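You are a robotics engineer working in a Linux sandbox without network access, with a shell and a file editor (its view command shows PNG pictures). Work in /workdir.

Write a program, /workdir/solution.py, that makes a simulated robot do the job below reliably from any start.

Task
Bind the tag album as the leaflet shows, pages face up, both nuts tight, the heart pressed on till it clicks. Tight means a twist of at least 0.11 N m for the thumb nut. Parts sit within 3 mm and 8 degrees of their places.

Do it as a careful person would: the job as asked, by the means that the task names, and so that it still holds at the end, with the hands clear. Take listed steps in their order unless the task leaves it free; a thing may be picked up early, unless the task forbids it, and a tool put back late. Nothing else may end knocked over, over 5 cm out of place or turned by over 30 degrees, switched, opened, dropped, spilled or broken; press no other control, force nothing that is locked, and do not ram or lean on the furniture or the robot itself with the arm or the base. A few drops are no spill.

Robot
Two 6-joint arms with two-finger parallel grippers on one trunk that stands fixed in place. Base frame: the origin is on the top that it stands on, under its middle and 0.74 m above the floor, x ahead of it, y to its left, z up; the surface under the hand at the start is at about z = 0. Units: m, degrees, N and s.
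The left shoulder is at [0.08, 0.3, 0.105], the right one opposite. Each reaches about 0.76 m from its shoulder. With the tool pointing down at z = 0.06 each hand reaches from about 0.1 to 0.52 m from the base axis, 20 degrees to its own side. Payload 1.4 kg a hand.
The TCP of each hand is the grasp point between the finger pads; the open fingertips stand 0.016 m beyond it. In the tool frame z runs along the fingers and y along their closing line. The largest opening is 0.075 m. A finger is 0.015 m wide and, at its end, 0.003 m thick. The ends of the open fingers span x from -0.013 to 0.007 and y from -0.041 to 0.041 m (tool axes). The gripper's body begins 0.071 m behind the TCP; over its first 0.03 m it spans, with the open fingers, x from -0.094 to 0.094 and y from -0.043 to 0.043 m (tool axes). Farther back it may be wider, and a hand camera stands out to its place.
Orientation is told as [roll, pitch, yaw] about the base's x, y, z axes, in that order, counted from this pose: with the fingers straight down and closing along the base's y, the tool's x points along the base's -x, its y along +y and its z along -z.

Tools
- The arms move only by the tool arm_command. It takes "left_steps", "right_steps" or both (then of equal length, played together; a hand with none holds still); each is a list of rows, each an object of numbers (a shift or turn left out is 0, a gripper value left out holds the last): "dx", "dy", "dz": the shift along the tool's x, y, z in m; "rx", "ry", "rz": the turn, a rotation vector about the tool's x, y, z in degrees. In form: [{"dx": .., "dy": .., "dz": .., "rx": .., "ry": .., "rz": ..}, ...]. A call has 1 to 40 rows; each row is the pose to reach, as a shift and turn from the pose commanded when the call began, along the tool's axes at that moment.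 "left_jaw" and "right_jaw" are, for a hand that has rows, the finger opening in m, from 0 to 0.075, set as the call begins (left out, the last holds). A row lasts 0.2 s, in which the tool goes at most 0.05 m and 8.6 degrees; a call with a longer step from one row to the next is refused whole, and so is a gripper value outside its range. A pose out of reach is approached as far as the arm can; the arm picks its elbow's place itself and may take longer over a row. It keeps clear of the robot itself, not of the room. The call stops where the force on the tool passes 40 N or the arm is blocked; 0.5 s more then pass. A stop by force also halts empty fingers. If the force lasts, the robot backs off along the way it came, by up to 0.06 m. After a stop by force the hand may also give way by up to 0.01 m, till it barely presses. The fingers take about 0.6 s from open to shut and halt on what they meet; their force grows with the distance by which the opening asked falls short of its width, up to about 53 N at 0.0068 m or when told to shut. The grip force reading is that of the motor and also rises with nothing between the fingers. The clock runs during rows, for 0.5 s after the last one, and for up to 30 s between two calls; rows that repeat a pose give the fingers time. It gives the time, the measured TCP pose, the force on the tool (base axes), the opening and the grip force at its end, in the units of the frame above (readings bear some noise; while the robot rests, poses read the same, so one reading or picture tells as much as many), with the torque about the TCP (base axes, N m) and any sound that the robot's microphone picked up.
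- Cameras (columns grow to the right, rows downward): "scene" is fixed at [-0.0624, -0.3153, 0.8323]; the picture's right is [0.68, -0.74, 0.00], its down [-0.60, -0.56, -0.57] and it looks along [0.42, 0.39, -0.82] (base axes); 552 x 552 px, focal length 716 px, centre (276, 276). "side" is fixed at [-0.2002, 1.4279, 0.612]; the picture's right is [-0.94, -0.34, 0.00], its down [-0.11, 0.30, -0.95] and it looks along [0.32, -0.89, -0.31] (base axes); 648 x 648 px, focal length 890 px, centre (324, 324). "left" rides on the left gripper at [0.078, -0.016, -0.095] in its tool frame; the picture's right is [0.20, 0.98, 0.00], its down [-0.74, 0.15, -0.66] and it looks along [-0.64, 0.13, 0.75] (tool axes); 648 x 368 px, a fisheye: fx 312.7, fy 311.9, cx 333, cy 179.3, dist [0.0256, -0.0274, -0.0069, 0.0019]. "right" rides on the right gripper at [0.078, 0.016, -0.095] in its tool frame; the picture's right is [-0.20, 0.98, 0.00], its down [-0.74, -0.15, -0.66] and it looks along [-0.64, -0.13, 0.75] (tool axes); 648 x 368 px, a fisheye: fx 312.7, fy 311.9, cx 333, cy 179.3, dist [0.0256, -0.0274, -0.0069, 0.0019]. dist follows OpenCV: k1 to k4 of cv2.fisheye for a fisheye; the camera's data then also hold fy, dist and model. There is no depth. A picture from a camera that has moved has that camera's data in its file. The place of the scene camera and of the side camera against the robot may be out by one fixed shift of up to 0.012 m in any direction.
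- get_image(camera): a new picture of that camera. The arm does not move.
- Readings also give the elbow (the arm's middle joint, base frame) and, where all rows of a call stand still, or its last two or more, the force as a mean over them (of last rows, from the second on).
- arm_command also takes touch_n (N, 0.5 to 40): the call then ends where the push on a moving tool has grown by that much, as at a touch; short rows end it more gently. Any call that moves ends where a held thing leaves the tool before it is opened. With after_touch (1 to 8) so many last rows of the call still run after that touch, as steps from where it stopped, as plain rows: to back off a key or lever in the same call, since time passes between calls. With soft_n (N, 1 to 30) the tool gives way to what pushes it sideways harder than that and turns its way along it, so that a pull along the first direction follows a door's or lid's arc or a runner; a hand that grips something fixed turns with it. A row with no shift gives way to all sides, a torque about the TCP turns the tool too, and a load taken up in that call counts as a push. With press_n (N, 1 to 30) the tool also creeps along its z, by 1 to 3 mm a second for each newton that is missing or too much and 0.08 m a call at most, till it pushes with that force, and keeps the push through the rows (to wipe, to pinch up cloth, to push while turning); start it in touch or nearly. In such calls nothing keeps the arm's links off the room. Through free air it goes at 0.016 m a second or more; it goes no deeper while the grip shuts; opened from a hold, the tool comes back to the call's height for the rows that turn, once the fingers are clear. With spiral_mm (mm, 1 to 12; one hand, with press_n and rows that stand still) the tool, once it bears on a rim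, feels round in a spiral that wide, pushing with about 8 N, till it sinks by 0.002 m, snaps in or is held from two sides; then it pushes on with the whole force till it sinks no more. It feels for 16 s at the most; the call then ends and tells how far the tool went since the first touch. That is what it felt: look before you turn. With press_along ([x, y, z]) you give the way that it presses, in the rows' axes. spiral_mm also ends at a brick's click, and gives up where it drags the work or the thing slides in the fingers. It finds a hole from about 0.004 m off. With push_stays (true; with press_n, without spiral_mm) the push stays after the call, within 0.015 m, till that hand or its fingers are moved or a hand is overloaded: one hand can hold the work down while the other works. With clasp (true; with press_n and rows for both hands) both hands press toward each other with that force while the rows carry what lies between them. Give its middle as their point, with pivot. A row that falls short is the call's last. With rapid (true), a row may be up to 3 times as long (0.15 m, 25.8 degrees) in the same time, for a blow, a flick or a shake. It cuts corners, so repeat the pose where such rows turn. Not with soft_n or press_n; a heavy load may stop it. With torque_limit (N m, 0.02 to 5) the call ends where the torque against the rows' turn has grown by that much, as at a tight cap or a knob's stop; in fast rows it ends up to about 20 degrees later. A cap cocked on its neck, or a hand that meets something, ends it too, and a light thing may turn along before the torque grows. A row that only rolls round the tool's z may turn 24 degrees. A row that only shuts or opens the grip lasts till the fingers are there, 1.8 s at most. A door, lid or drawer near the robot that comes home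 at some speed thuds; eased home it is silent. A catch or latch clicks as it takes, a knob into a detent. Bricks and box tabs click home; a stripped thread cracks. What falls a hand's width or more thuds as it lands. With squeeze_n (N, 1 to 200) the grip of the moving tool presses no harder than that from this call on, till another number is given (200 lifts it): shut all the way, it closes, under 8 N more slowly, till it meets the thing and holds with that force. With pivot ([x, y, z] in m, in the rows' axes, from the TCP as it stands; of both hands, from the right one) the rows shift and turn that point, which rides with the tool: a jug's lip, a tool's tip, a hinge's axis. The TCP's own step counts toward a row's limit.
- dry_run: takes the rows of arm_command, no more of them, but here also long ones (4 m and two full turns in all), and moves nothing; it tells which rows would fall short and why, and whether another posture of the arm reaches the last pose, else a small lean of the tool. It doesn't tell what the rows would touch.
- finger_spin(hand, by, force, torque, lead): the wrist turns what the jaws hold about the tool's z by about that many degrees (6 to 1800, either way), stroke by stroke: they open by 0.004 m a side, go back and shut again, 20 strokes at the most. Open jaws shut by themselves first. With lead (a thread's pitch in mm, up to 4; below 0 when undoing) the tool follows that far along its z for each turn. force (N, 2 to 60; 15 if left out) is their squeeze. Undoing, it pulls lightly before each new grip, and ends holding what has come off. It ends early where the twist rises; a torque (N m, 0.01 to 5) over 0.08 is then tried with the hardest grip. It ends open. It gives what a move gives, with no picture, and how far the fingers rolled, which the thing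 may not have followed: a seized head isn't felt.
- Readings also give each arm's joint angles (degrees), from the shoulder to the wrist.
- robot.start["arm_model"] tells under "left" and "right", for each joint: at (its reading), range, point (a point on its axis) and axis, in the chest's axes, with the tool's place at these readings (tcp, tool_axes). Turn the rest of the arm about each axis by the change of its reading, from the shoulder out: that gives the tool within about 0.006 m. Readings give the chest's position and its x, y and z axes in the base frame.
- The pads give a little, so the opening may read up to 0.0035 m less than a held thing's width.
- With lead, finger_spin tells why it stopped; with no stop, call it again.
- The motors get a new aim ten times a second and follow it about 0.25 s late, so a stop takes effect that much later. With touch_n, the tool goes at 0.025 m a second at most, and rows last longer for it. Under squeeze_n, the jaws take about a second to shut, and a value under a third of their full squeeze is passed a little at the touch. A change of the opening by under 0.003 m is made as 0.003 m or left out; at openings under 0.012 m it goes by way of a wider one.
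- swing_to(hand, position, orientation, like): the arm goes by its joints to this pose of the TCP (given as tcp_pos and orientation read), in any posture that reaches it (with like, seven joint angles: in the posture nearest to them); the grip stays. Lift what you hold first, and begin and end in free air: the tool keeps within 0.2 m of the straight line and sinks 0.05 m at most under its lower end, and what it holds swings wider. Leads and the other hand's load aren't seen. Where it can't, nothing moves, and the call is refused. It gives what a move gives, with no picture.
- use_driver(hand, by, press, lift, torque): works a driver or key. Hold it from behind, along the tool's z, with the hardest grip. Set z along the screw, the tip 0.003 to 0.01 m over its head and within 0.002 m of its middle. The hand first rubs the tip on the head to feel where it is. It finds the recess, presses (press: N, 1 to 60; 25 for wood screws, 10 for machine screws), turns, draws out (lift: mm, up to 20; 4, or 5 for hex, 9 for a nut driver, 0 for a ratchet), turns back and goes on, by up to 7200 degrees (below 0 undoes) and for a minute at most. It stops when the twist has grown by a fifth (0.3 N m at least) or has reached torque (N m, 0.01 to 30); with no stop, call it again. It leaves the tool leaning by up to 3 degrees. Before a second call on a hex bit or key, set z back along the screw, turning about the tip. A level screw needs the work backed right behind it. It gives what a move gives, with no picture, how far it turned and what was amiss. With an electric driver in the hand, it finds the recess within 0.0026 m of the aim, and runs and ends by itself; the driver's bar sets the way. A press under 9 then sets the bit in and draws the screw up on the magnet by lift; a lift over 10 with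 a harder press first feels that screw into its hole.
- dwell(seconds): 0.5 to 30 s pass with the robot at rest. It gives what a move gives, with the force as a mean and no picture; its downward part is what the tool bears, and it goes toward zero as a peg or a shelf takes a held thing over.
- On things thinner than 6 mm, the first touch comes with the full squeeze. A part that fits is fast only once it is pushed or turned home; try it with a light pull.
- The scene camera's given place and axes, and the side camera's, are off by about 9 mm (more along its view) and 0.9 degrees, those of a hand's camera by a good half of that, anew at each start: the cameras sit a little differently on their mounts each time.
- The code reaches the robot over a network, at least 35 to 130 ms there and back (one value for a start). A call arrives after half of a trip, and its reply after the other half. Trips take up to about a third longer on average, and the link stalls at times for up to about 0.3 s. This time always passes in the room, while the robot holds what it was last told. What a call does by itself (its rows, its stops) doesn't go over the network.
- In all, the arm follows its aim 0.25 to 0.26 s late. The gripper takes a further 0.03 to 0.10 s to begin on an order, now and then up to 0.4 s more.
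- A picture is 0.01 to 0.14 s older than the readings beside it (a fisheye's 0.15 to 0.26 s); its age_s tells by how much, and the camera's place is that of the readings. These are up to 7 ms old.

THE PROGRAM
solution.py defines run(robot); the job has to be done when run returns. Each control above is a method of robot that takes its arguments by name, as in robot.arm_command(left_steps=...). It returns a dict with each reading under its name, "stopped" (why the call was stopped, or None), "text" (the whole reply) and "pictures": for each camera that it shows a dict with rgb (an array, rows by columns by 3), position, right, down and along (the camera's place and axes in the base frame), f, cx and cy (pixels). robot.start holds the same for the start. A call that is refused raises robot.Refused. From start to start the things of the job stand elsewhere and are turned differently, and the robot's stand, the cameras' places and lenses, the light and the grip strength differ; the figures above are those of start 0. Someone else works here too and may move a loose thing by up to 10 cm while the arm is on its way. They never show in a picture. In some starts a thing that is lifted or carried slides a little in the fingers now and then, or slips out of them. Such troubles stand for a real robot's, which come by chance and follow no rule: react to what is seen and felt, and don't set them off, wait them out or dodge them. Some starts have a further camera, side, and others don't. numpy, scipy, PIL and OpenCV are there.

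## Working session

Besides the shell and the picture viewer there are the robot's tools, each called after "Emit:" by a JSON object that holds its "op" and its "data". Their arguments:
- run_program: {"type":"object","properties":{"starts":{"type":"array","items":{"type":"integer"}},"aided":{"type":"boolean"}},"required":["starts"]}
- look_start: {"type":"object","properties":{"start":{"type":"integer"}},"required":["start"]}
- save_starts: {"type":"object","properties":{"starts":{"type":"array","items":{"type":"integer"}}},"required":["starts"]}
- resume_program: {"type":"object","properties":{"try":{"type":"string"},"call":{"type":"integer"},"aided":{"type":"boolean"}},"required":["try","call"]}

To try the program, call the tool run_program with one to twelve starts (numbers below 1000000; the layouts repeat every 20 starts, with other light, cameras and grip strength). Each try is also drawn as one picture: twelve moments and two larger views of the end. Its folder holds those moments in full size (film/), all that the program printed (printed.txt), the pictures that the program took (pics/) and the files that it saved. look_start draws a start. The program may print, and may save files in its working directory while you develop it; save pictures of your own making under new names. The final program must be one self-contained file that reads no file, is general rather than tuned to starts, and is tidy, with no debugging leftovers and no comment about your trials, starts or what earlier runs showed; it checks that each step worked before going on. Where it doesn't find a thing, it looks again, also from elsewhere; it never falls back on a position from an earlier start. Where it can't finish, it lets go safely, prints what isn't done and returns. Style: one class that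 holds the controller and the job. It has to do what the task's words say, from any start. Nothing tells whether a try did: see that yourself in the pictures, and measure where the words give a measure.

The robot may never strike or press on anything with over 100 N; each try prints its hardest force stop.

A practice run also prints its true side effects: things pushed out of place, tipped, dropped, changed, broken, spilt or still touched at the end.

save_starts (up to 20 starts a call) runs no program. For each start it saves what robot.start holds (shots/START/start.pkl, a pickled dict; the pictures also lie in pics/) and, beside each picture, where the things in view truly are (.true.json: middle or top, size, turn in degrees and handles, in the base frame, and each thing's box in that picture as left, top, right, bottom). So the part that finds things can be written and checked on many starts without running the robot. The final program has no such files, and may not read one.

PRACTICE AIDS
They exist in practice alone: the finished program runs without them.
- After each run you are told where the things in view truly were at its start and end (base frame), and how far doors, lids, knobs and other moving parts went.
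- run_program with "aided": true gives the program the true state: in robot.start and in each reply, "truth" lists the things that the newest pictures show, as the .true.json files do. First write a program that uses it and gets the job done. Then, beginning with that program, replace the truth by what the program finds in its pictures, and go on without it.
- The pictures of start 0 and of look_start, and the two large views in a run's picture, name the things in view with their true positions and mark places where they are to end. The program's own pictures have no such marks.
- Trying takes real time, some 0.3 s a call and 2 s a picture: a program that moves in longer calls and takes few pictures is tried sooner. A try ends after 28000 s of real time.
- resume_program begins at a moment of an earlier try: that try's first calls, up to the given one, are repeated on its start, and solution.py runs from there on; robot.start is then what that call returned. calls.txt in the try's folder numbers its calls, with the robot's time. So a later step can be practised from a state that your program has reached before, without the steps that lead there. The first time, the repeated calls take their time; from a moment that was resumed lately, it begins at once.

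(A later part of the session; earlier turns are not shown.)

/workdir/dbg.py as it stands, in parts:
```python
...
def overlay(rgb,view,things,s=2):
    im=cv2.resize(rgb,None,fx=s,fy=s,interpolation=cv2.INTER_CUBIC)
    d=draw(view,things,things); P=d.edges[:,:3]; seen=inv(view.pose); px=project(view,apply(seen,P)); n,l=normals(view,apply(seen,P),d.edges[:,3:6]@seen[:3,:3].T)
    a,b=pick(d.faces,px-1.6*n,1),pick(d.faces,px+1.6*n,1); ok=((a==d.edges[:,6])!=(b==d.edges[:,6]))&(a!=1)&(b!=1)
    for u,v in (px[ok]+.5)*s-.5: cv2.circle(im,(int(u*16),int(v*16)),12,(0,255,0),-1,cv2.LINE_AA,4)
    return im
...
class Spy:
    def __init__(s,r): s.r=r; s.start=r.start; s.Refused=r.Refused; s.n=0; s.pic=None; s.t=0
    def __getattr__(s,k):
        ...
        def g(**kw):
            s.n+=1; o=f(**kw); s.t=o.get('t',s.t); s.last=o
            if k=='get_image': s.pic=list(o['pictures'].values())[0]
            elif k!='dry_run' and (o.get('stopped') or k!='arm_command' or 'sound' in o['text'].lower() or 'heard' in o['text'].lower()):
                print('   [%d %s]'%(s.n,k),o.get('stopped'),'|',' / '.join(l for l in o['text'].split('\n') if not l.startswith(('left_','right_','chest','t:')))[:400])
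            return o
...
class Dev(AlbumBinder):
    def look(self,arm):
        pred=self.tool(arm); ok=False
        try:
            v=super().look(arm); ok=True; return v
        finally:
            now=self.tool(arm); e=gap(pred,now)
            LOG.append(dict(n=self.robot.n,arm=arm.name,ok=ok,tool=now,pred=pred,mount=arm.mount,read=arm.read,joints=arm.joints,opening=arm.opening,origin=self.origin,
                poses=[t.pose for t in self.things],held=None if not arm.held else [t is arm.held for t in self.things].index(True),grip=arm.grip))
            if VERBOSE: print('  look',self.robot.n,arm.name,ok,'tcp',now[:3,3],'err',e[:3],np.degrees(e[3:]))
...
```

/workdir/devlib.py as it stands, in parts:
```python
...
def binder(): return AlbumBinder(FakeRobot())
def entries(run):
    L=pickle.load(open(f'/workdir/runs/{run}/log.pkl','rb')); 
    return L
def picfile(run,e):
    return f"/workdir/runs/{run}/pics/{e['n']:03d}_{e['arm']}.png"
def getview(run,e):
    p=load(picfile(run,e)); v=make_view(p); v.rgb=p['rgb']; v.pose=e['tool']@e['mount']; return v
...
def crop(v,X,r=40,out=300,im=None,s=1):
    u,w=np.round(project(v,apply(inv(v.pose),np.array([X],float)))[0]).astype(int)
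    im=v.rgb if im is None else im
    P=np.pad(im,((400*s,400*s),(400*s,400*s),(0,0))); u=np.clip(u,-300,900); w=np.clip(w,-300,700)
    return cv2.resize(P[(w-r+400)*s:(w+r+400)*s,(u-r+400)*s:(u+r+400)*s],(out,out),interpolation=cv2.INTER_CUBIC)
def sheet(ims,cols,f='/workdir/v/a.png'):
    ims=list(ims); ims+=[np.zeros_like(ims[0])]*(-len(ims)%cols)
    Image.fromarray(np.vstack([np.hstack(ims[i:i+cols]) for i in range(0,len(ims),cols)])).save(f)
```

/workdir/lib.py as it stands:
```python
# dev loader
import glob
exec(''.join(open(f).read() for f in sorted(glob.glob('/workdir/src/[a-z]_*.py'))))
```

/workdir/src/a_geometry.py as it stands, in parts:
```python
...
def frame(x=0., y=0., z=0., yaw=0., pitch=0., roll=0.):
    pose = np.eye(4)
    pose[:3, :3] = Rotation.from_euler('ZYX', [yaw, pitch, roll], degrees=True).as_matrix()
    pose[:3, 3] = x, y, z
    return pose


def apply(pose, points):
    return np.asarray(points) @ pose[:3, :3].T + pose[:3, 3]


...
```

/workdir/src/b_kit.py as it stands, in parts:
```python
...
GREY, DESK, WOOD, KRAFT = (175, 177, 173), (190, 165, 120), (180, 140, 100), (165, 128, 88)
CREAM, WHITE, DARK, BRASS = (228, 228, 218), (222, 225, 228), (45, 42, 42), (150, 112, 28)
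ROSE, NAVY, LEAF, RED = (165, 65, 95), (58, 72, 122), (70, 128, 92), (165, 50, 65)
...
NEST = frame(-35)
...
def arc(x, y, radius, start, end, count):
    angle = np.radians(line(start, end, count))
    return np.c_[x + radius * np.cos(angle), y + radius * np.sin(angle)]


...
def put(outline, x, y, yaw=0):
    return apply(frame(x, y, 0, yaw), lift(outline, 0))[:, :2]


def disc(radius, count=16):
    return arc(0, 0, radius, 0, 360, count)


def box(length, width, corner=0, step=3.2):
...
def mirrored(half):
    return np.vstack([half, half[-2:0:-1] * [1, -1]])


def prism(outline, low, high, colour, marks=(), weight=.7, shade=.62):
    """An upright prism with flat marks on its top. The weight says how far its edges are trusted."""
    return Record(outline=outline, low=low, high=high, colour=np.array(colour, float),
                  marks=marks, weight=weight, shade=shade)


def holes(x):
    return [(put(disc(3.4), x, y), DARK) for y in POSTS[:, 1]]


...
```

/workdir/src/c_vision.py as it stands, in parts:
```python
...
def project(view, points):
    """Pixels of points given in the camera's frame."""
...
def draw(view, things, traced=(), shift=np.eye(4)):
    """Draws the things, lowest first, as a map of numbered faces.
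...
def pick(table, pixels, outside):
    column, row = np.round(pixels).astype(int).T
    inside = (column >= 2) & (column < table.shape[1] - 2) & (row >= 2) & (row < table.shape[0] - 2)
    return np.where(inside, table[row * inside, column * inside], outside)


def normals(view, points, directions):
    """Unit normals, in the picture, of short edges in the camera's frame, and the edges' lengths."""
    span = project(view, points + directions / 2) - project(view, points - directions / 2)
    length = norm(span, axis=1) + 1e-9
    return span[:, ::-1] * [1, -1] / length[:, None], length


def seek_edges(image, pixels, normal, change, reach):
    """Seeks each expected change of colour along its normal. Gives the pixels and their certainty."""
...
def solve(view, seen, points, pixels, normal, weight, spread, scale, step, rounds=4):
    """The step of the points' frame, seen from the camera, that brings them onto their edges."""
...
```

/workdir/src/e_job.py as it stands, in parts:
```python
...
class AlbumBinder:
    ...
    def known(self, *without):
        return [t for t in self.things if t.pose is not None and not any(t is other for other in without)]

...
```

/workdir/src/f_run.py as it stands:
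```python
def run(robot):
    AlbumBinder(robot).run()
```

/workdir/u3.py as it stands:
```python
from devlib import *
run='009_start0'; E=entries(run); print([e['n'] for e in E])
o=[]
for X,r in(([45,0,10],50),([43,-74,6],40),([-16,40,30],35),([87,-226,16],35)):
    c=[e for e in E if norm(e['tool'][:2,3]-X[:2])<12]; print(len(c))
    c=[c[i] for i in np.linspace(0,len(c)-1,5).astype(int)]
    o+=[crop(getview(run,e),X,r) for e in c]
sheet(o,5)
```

View /workdir/v/a.png

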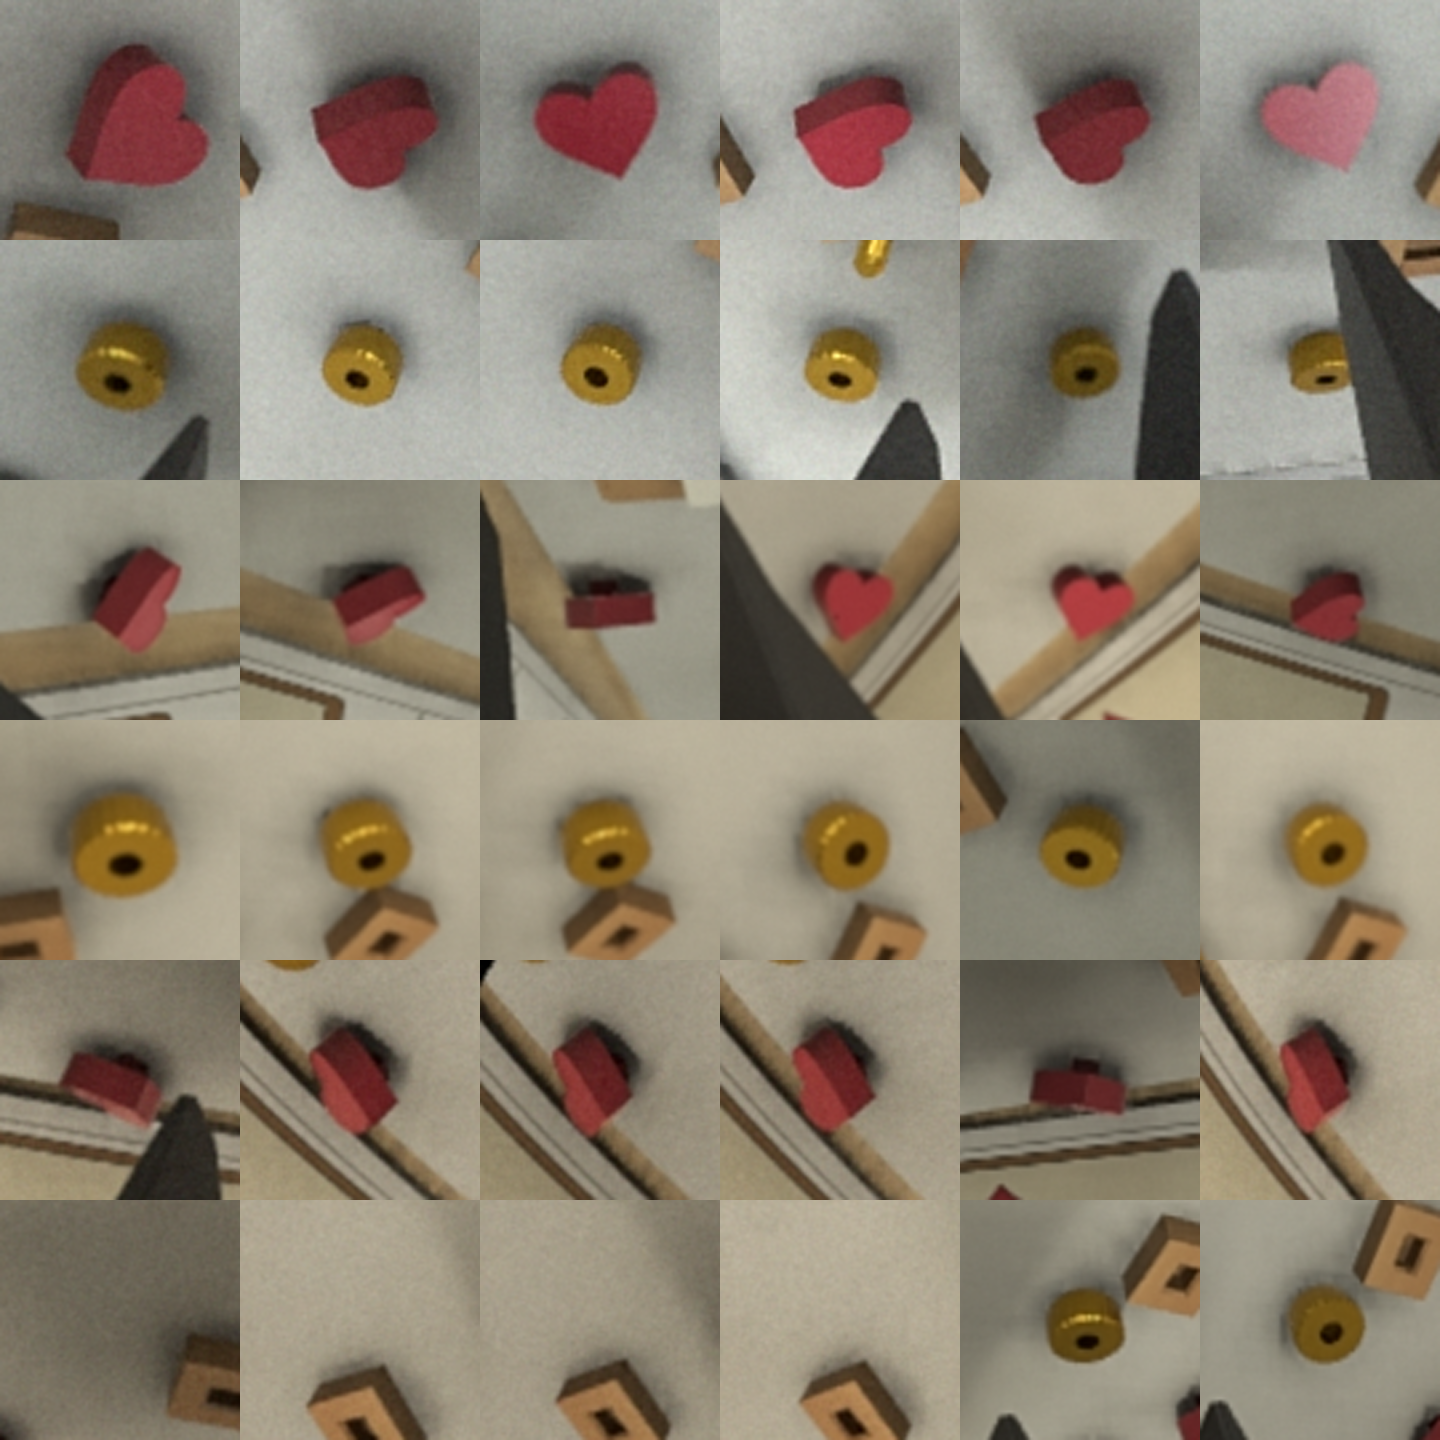

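```bash
cd /workdir && python - <<'EOF'
s=open('dbg.py').read()
s=s.replace("s.pic=None;","s.pic=None; s.k=-1;").replace("if k=='get_image': s.pic=","if k=='get_image': s.k+=1; s.pic=").replace("dict(n=self.robot.n,","dict(n=self.robot.n,k=self.robot.k,")
open('dbg.py','w').write(s)
s=open('devlib.py').read()
s=s.replace("    return L\n","    for i,e in enumerate(L): e.setdefault('k',i+1)\n    return L\n")
s=s.replace('''    return f"/workdir/runs/{run}/pics/{e['n']:03d}_{e['arm']}.png"''','''    return sorted([f for f in glob.glob(f"/workdir/runs/{run}/pics/*.png") if '/000_' not in f],key=lambda f:int(f.split('/')[-1].split('_')[0]))[e['k']]''')
open('devlib.py','w').write(s)
EOF
python u3.py | tail -3; grep -c swing runs/009_start0/calls.txt; sed -n 1,12p runs/009_start0/calls.txt
```

```text
11
10
5
0
1 8.3 s arm_command
2 8.4 s get_image
3 17.8 s arm_command
4 25.4 s arm_command
5 32.7 s arm_command
6 32.8 s get_image
7 38.7 s arm_command
8 38.8 s get_image
9 43.3 s arm_command
10 43.4 s get_image
11 52.2 s arm_command
12 54.9 s arm_command
```

View /workdir/v/a.png

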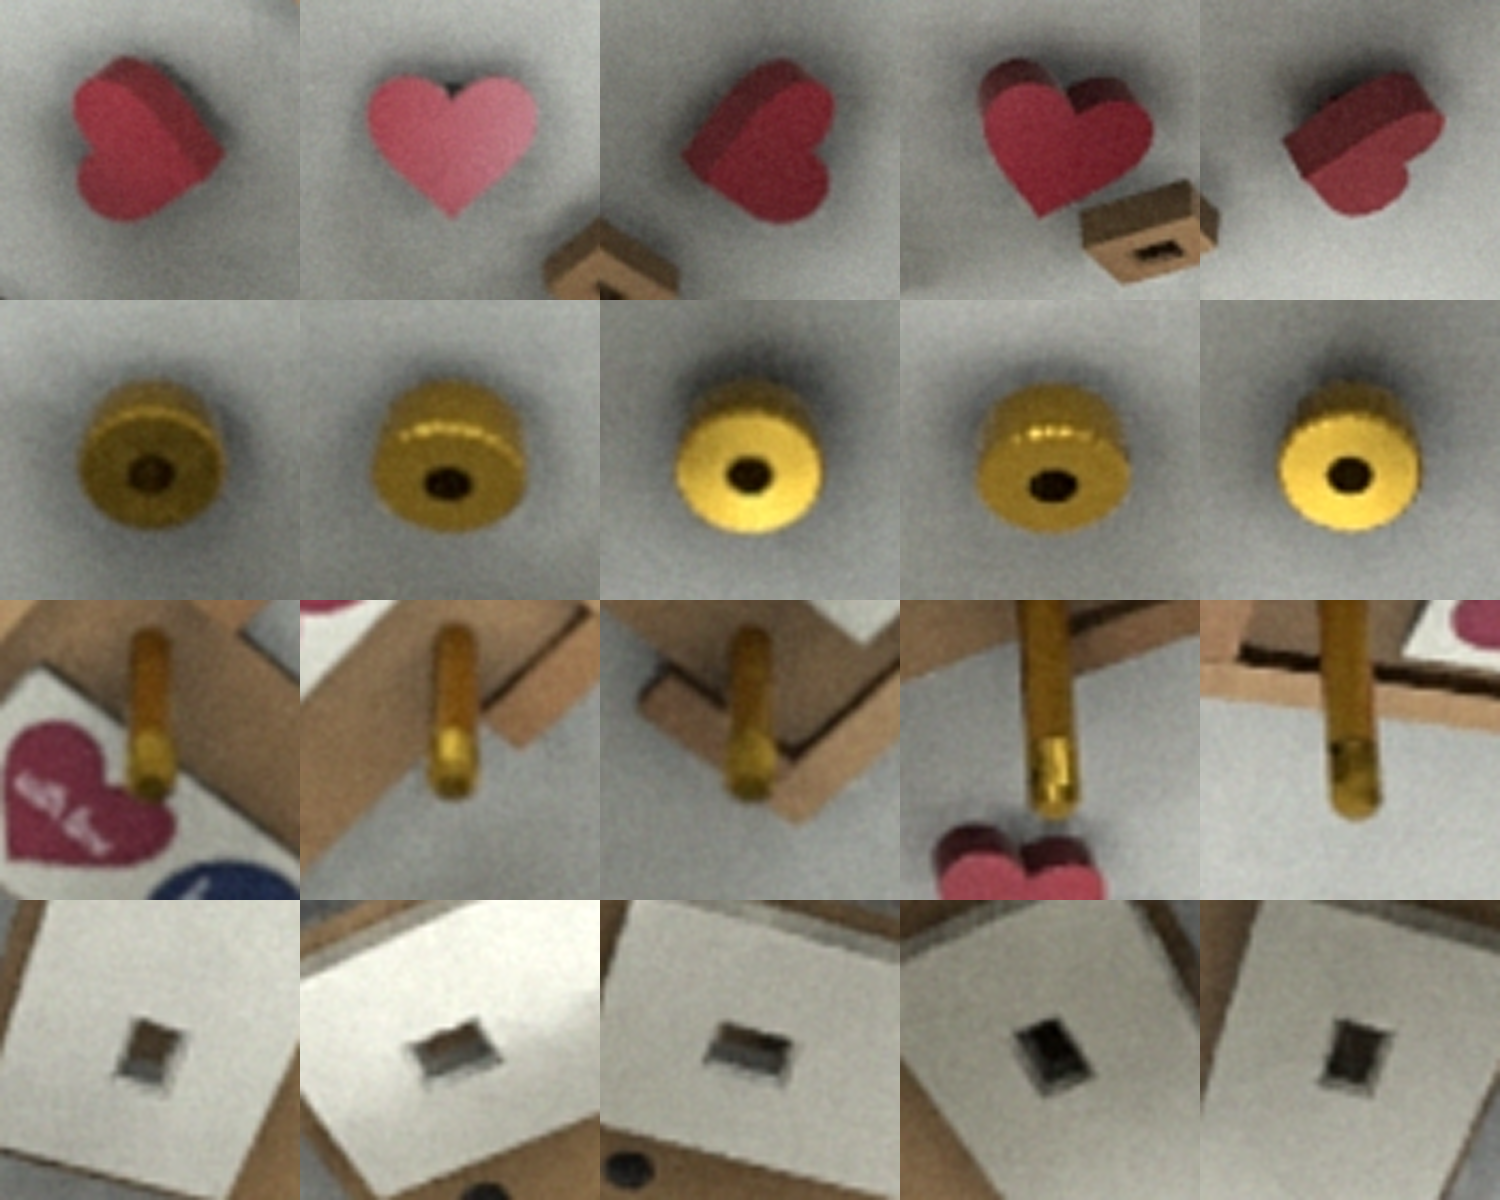

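```bash
cd /workdir && cat > ba2.py <<'EOF'
from devlib import *
def corr(view,things,traced,reach):
    d=draw(view,things,traced); P,D,face,w=np.split(d.edges,[3,6,7],1); seen=inv(view.pose); px=project(view,apply(seen,P)); n,l=normals(view,apply(seen,P),D@seen[:3,:3].T)
    fa,a,b,fb=(pick(d.faces,px+k*n,1) for k in(-2.8,-1.6,1.6,2.8)); ch=d.colours[b]-d.colours[a]
    w=w[:,0]*np.sqrt(np.minimum(l/4,1))*np.where((a==fa)&(b==fb),1,.4)
    use=((a==face[:,0])!=(b==face[:,0]))&(norm(ch,axis=1)>25)&(w>0)&(np.c_[fa,a,b,fb]!=1).all(1)
    if not use.any(): return None
    f,c=seek_edges(view.image,px[use],n[use],ch[use],reach); return use,f,n[use],w[use]*c,P
def ba(views,build,x,sig,reaches,others=lambda v:[]):
    x0=dict(x); keys=list(sig)
    for reach in reaches:
        A=np.diag([sig[k]**-2. for k in keys]); b=np.array([(x[k]-x0[k])/sig[k]**2 for k in keys]); R=[]
        for v in views:
            T=build(x,v); c=corr(v,others(v)+T,T,reach)
            if c is None: continue
            use,f,n,w,P=c; res=lambda P:((project(v,apply(inv(v.pose),P[use]))-f)*n).sum(1); r=res(P); J=np.zeros((len(r),len(keys)))
            small=Record(**{**vars(v),'size':(4,4),'hidden':np.zeros((4,4),bool)})
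            for i,k in enumerate(keys):
                T=build({**x,k:x[k]+1e-5},v); Q=draw(small,T,T).edges[:,:3]
                if Q.shape==P.shape and abs(Q-P).max()<1e-3: J[:,i]=(res(Q)-r)/1e-5
            s=reach/4; t=w*w/(1+(r/s)**2)/s/s; A+=J.T@(J*t[:,None]); b+=J.T@(t*r); R.append(r[w>.2])
        d=-np.linalg.solve(A,b)
        for k,e in zip(keys,d): x[k]+=e
    R=np.concatenate(R); print('med',np.median(abs(R)),'n',len(R)); sd=np.sqrt(np.diag(inv(A)))
    print({k:'%.2f(%.2f)'%(x[k],s) for k,s in zip(keys,sd)}); return x
def near(X,run,r=15): 
    out=[]
    for e in entries(run):
        if norm(e['tool'][:2,3]-X[:2])<r: v=getview(run,e); v.run=run; v.e=e; out.append(v)
    return out
if __name__=='__main__':
    H={'009_start0':(45,0,41),'009_start4':(137,-76,2)}
    views=[v for run in H for v in near(np.array(H[run]),run,20)]
    ang=np.array([0,12,26,42,58,75,95,120,145,165,180])
    def build(x,v):
        s=v.run[-1]; half=np.array([[x['r%d'%i]*np.cos(np.radians(a)),x['r%d'%i]*np.sin(np.radians(a))] for i,a in enumerate(ang)])
        half=np.vstack([half,(half[1:]+half[:-1])/2])[np.argsort(np.r_[np.arange(11),np.arange(10)+.5])]
        return [Record(shape=[prism(mirrored(half),0,x['h'],RED,weight=1)],pose=frame(x['x'+s],x['y'+s],x['z'],x['w'+s],x['p'],x['q'+s]))]
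    best=None
    x=dict(h=9,z=5,p=26,x0=43,y0=-1,w0=41,q0=0,x4=135,y4=-76,w4=2,q4=0,**{'r%d'%i:r for i,r in enumerate([8,10.7,13,15,15,14,12,10,10,11,12])})
    b=binder(); oth=lambda v:b.known()
    sig={k:3 for k in('z','x0','y0','x4','y4')}; sig.update(w0=10,w4=10,q0=5,q4=5,p=3)
    x=ba(views,build,x,sig,(12,12,8,6),oth)
    sig.update({k:2 for k in x if k[0] in'rh'}); sig['r10']=.001
    x=ba(views,build,x,sig,(6,4,4,3,2,2),oth)
    sheet([crop(v,[*H[v.run][:2],10],50,300,overlay(v.rgb,v,b.known()+build(x,v),3),3) for v in views][:15],5)
    print(np.array([[x['r%d'%i]*np.cos(np.radians(a)),x['r%d'%i]*np.sin(np.radians(a))] for i,a in enumerate(ang)]))
EOF
python ba2.py
```

```text
med 1.5075955436407247 n 219
{'z': '4.76(0.37)', 'x0': '45.42(0.42)', 'y0': '0.29(0.20)', 'x4': '135.36(0.91)', 'y4': '-74.68(0.78)', 'w0': '30.74(3.26)', 'w4': '2.29(6.85)', 'q0': '-3.09(1.97)', 'q4': '-1.07(3.74)', 'p': '21.77(1.95)'}
med 0.6444233991375707 n 157
{'z': '4.38(0.83)', 'x0': '45.62(0.43)', 'y0': '0.14(0.26)', 'x4': '134.64(0.58)', 'y4': '-74.20(0.39)', 'w0': '30.05(1.84)', 'w4': '2.65(3.74)', 'q0': '-1.94(1.19)', 'q4': '-3.01(1.94)', 'p': '18.99(1.10)', 'h': '9.29(0.87)', 'r0': '7.89(0.78)', 'r1': '11.30(0.64)', 'r2': '13.48(0.53)', 'r3': '15.26(0.32)', 'r4': '14.31(0.35)', 'r5': '14.71(0.35)', 'r6': '11.87(0.37)', 'r7': '9.78(0.39)', 'r8': '9.22(0.33)', 'r9': '10.96(0.52)', 'r10': '12.00(0.00)'}
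[[  7.89   0.  ]
 [ 11.05   2.35]
 [ 12.11   5.91]
 [ 11.34  10.21]
 [  7.58  12.13]
 [  3.81  14.21]
 [ -1.03  11.83]
 [ -4.89   8.47]
 [ -7.55   5.29]
 [-10.58   2.84]
 [-12.     0.  ]]
```

View /workdir/v/a.png

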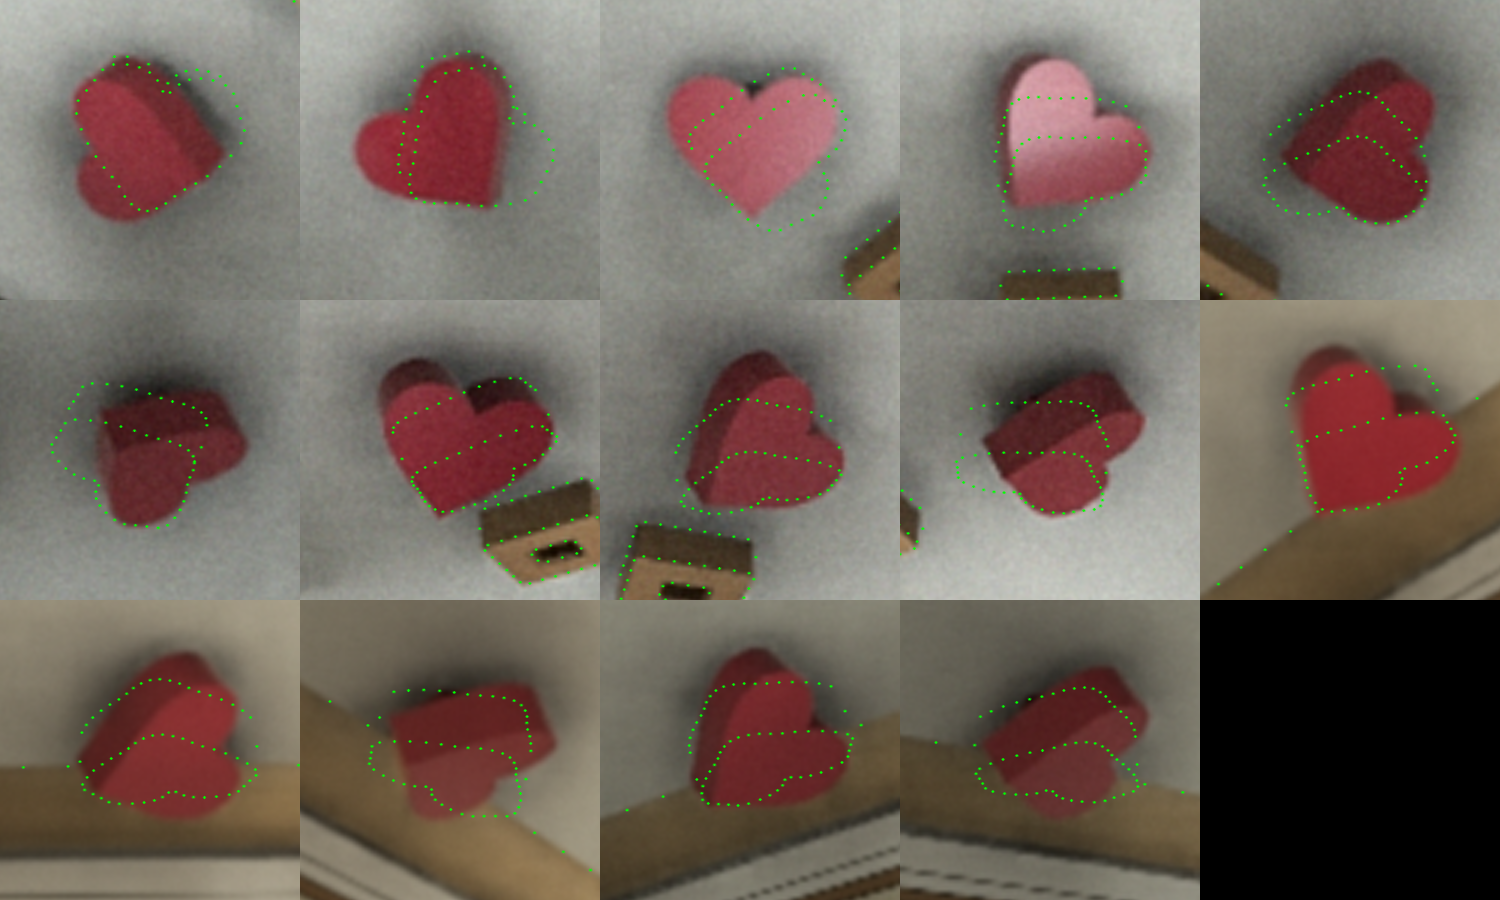

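```bash
cd /workdir && sed -i 's/w0=41,/w0=131,/; s/w4=2,/w4=92,/; s/x0=43,y0=-1/x0=45,y0=0/; s/x4=135/x4=137/' ba2.py && python ba2.py
```

```text
med 0.654855864802048 n 423
{'z': '4.70(0.20)', 'x0': '45.93(0.15)', 'y0': '-0.30(0.14)', 'x4': '137.36(0.37)', 'y4': '-76.64(0.24)', 'w0': '130.34(1.34)', 'w4': '92.21(2.56)', 'q0': '-1.07(1.23)', 'q4': '-0.95(2.29)', 'p': '26.21(1.15)'}
med 0.2193926088546561 n 410
{'z': '5.16(0.29)', 'x0': '46.20(0.12)', 'y0': '-0.83(0.13)', 'x4': '137.46(0.15)', 'y4': '-77.16(0.19)', 'w0': '130.72(0.35)', 'w4': '91.18(0.94)', 'q0': '-0.23(0.39)', 'q4': '-1.09(0.98)', 'p': '26.06(0.41)', 'h': '8.94(0.32)', 'r0': '7.97(0.33)', 'r1': '10.51(0.27)', 'r2': '13.40(0.20)', 'r3': '15.60(0.16)', 'r4': '15.92(0.12)', 'r5': '14.48(0.14)', 'r6': '11.51(0.16)', 'r7': '9.13(0.16)', 'r8': '8.75(0.16)', 'r9': '9.61(0.20)', 'r10': '12.00(0.00)'}
[[  7.97   0.  ]
 [ 10.28   2.19]
 [ 12.04   5.87]
 [ 11.6   10.44]
 [  8.44  13.5 ]
 [  3.75  13.99]
 [ -1.    11.47]
 [ -4.56   7.91]
 [ -7.16   5.02]
 [ -9.29   2.49]
 [-12.     0.  ]]
```

View /workdir/v/a.png

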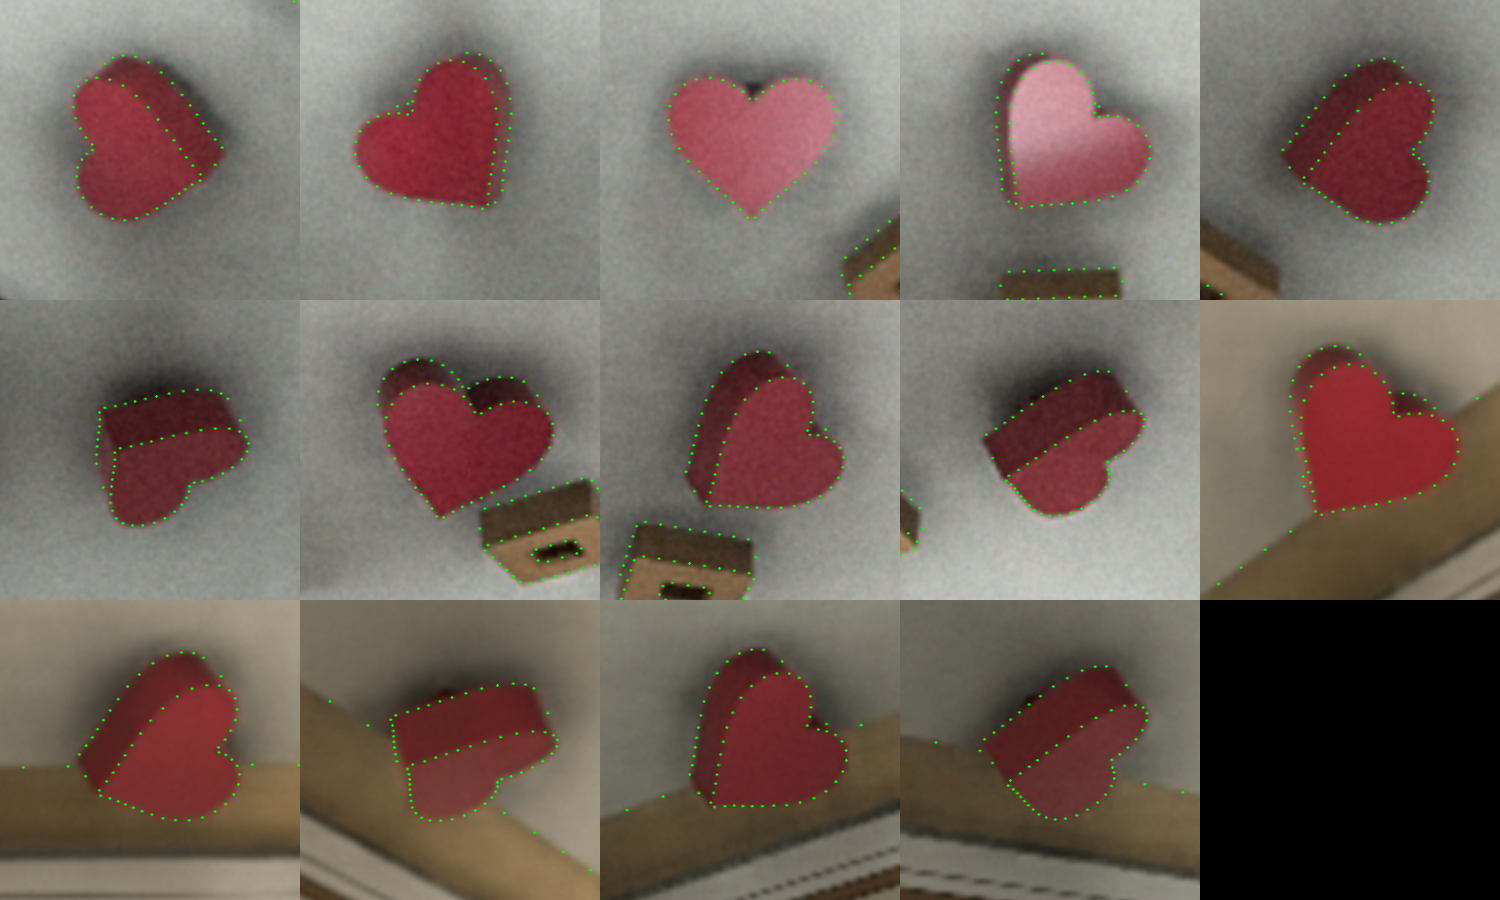

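```bash
cd /workdir && cat > ba3.py <<'EOF'
from ba2 import *
b=binder()
def lobed(x,y,r,tip):
    start=-np.degrees(np.arcsin(min(y/r,.999))); end=360+np.degrees(np.arctan2(-y,-tip-x)-np.arccos(r/np.hypot(x+tip,y)))
    lobe=arc(x,y,r,start,end,11); return mirrored(np.vstack([lobe,np.linspace(arc(x,y,r,end,end,1)[0],(-tip,0),8)]))
H={'009_start0':(45,0,41),'009_start4':(137,-76,2)}
views=[v for run in H for v in near(np.array(H[run]),run,20)]
def build(x,v):
    s=v.run[-1]
    return [Record(shape=[prism(lobed(x['a'],x['b'],x['r'],x['t']),0,x['h'],RED,weight=1)],pose=frame(x['x'+s],x['y'+s],x['z'],x['w'+s],x['p']))]
x=dict(h=9,z=5.2,p=26,x0=46.2,y0=-.8,w0=131,x4=137.4,y4=-77.1,w4=92,a=4.7,b=6.8,r=7.4,t=12)
sig={k:1 for k in x}; sig['t']=1e-3
ba(views,build,x,sig,(4,3,2,2),lambda v:b.known())
print('nut')
N={'009_start0':(43,-74),'009_start4':(64,27)}
views=[v for run in N for v in near(np.array(N[run]),run,14)]
def build(x,v):
    s=v.run[-1]
    return [Record(shape=[prism(disc(x['r'],28),x['lo'],x['hi'],BRASS,(),1,.9),prism(disc(x['r']-1.5,28),x['hi'],x['top'],BRASS,[(disc(x['hr']),DARK)],0,1)],pose=frame(x['x'+s],x['y'+s]))]
x=dict(x0=43,y0=-74,x4=64,y4=27,r=10,lo=0.5,hi=11.5,top=12,hr=3)
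x=ba(views,build,x,{k:1.5 for k in x},(6,4,3,2,2),lambda v:b.known())
o=[crop(v,[*N[v.run],6],35,300,overlay(v.rgb,v,b.known()+build(x,v),4),4) for v in views][:15:3]
print('post')
views=[v for run in N for y in(40,-40) for v in near(np.array([-16,y]),run,14)]
def build(x,v):
    lv=np.linspace(3,x['sh'],12); S=[]
    for X,Y in((x['x1'],x['y1']),(x['x2'],x['y2'])):
        S+=[prism(put(disc(x['r'],20),X,Y),lo,hi,BRASS,shade=.9) for lo,hi in zip(lv,lv[1:])]+[prism(put(disc(x['rt'],20),X,Y),x['top']-.1,x['top'],BRASS,shade=.9)]
    return [Record(shape=S,pose=NEST)]
x=dict(x1=19,y1=40,x2=19,y2=-40,r=2.95,sh=35.5,top=37.5,rt=2)
x=ba(views,build,x,{k:1.5 for k in x},(4,3,2,2,2),lambda v:b.known(b.posts))
o+=[crop(v,[-16,40,33],18,300,overlay(v.rgb,v,b.known(b.posts)+build(x,v),8),8) for v in views][:10]
print('slot')
views=[v for run in N for v in near(np.array([87,-226]),run,14)]
def build(x,v):
    return [Record(shape=[prism(box(56,112,3),0,x['t'],KRAFT,holes(19),.5),prism(put(box(33,100),x['lx'],0),3,x['h'],CREAM,[(put(box(x['a'],x['b']),x['x'],x['y']),(120,120,115))])],pose=b.sheets[3].pose)]
x=dict(t=3,lx=-8.5,h=8.8,a=6.4,b=9.6,x=-8.4,y=-31)
x=ba(views,build,x,{k:1.5 for k in x},(4,3,2,2,2),lambda v:b.known(b.sheets[3]))
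o+=[crop(v,[87,-226,17],18,300,overlay(v.rgb,v,b.known(b.sheets[3])+build(x,v),8),8) for v in views][:10:2]
sheet(o,5)
EOF
python ba3.py
```

```text
med 0.30229924099462735 n 377
{'h': '8.86(0.32)', 'z': '5.18(0.28)', 'p': '25.85(0.42)', 'x0': '46.19(0.11)', 'y0': '-0.82(0.12)', 'w0': '130.78(0.31)', 'x4': '137.41(0.14)', 'y4': '-77.11(0.17)', 'w4': '91.86(0.58)', 'a': '4.92(0.13)', 'b': '6.94(0.08)', 'r': '7.23(0.06)', 't': '12.00(0.00)'}
nut
med 0.22375606438936865 n 402
{'x0': '43.04(0.05)', 'y0': '-74.08(0.05)', 'x4': '64.20(0.07)', 'y4': '26.98(0.07)', 'r': '9.69(0.09)', 'lo': '2.31(0.53)', 'hi': '11.39(0.31)', 'top': '12.00(0.05)', 'hr': '3.07(0.03)'}
post
med 0.2656048825011918 n 709
{'x1': '19.02(0.07)', 'y1': '40.01(0.07)', 'x2': '19.03(0.07)', 'y2': '-39.95(0.06)', 'r': '2.89(0.09)', 'sh': '35.40(0.49)', 'top': '36.72(0.11)', 'rt': '2.57(0.07)'}
slot
med 0.13614820961308916 n 1720
{'t': '3.05(0.04)', 'lx': '-8.49(0.02)', 'h': '8.80(0.04)', 'a': '5.63(0.08)', 'b': '9.21(0.11)', 'x': '-8.48(0.04)', 'y': '-30.76(0.06)'}
```

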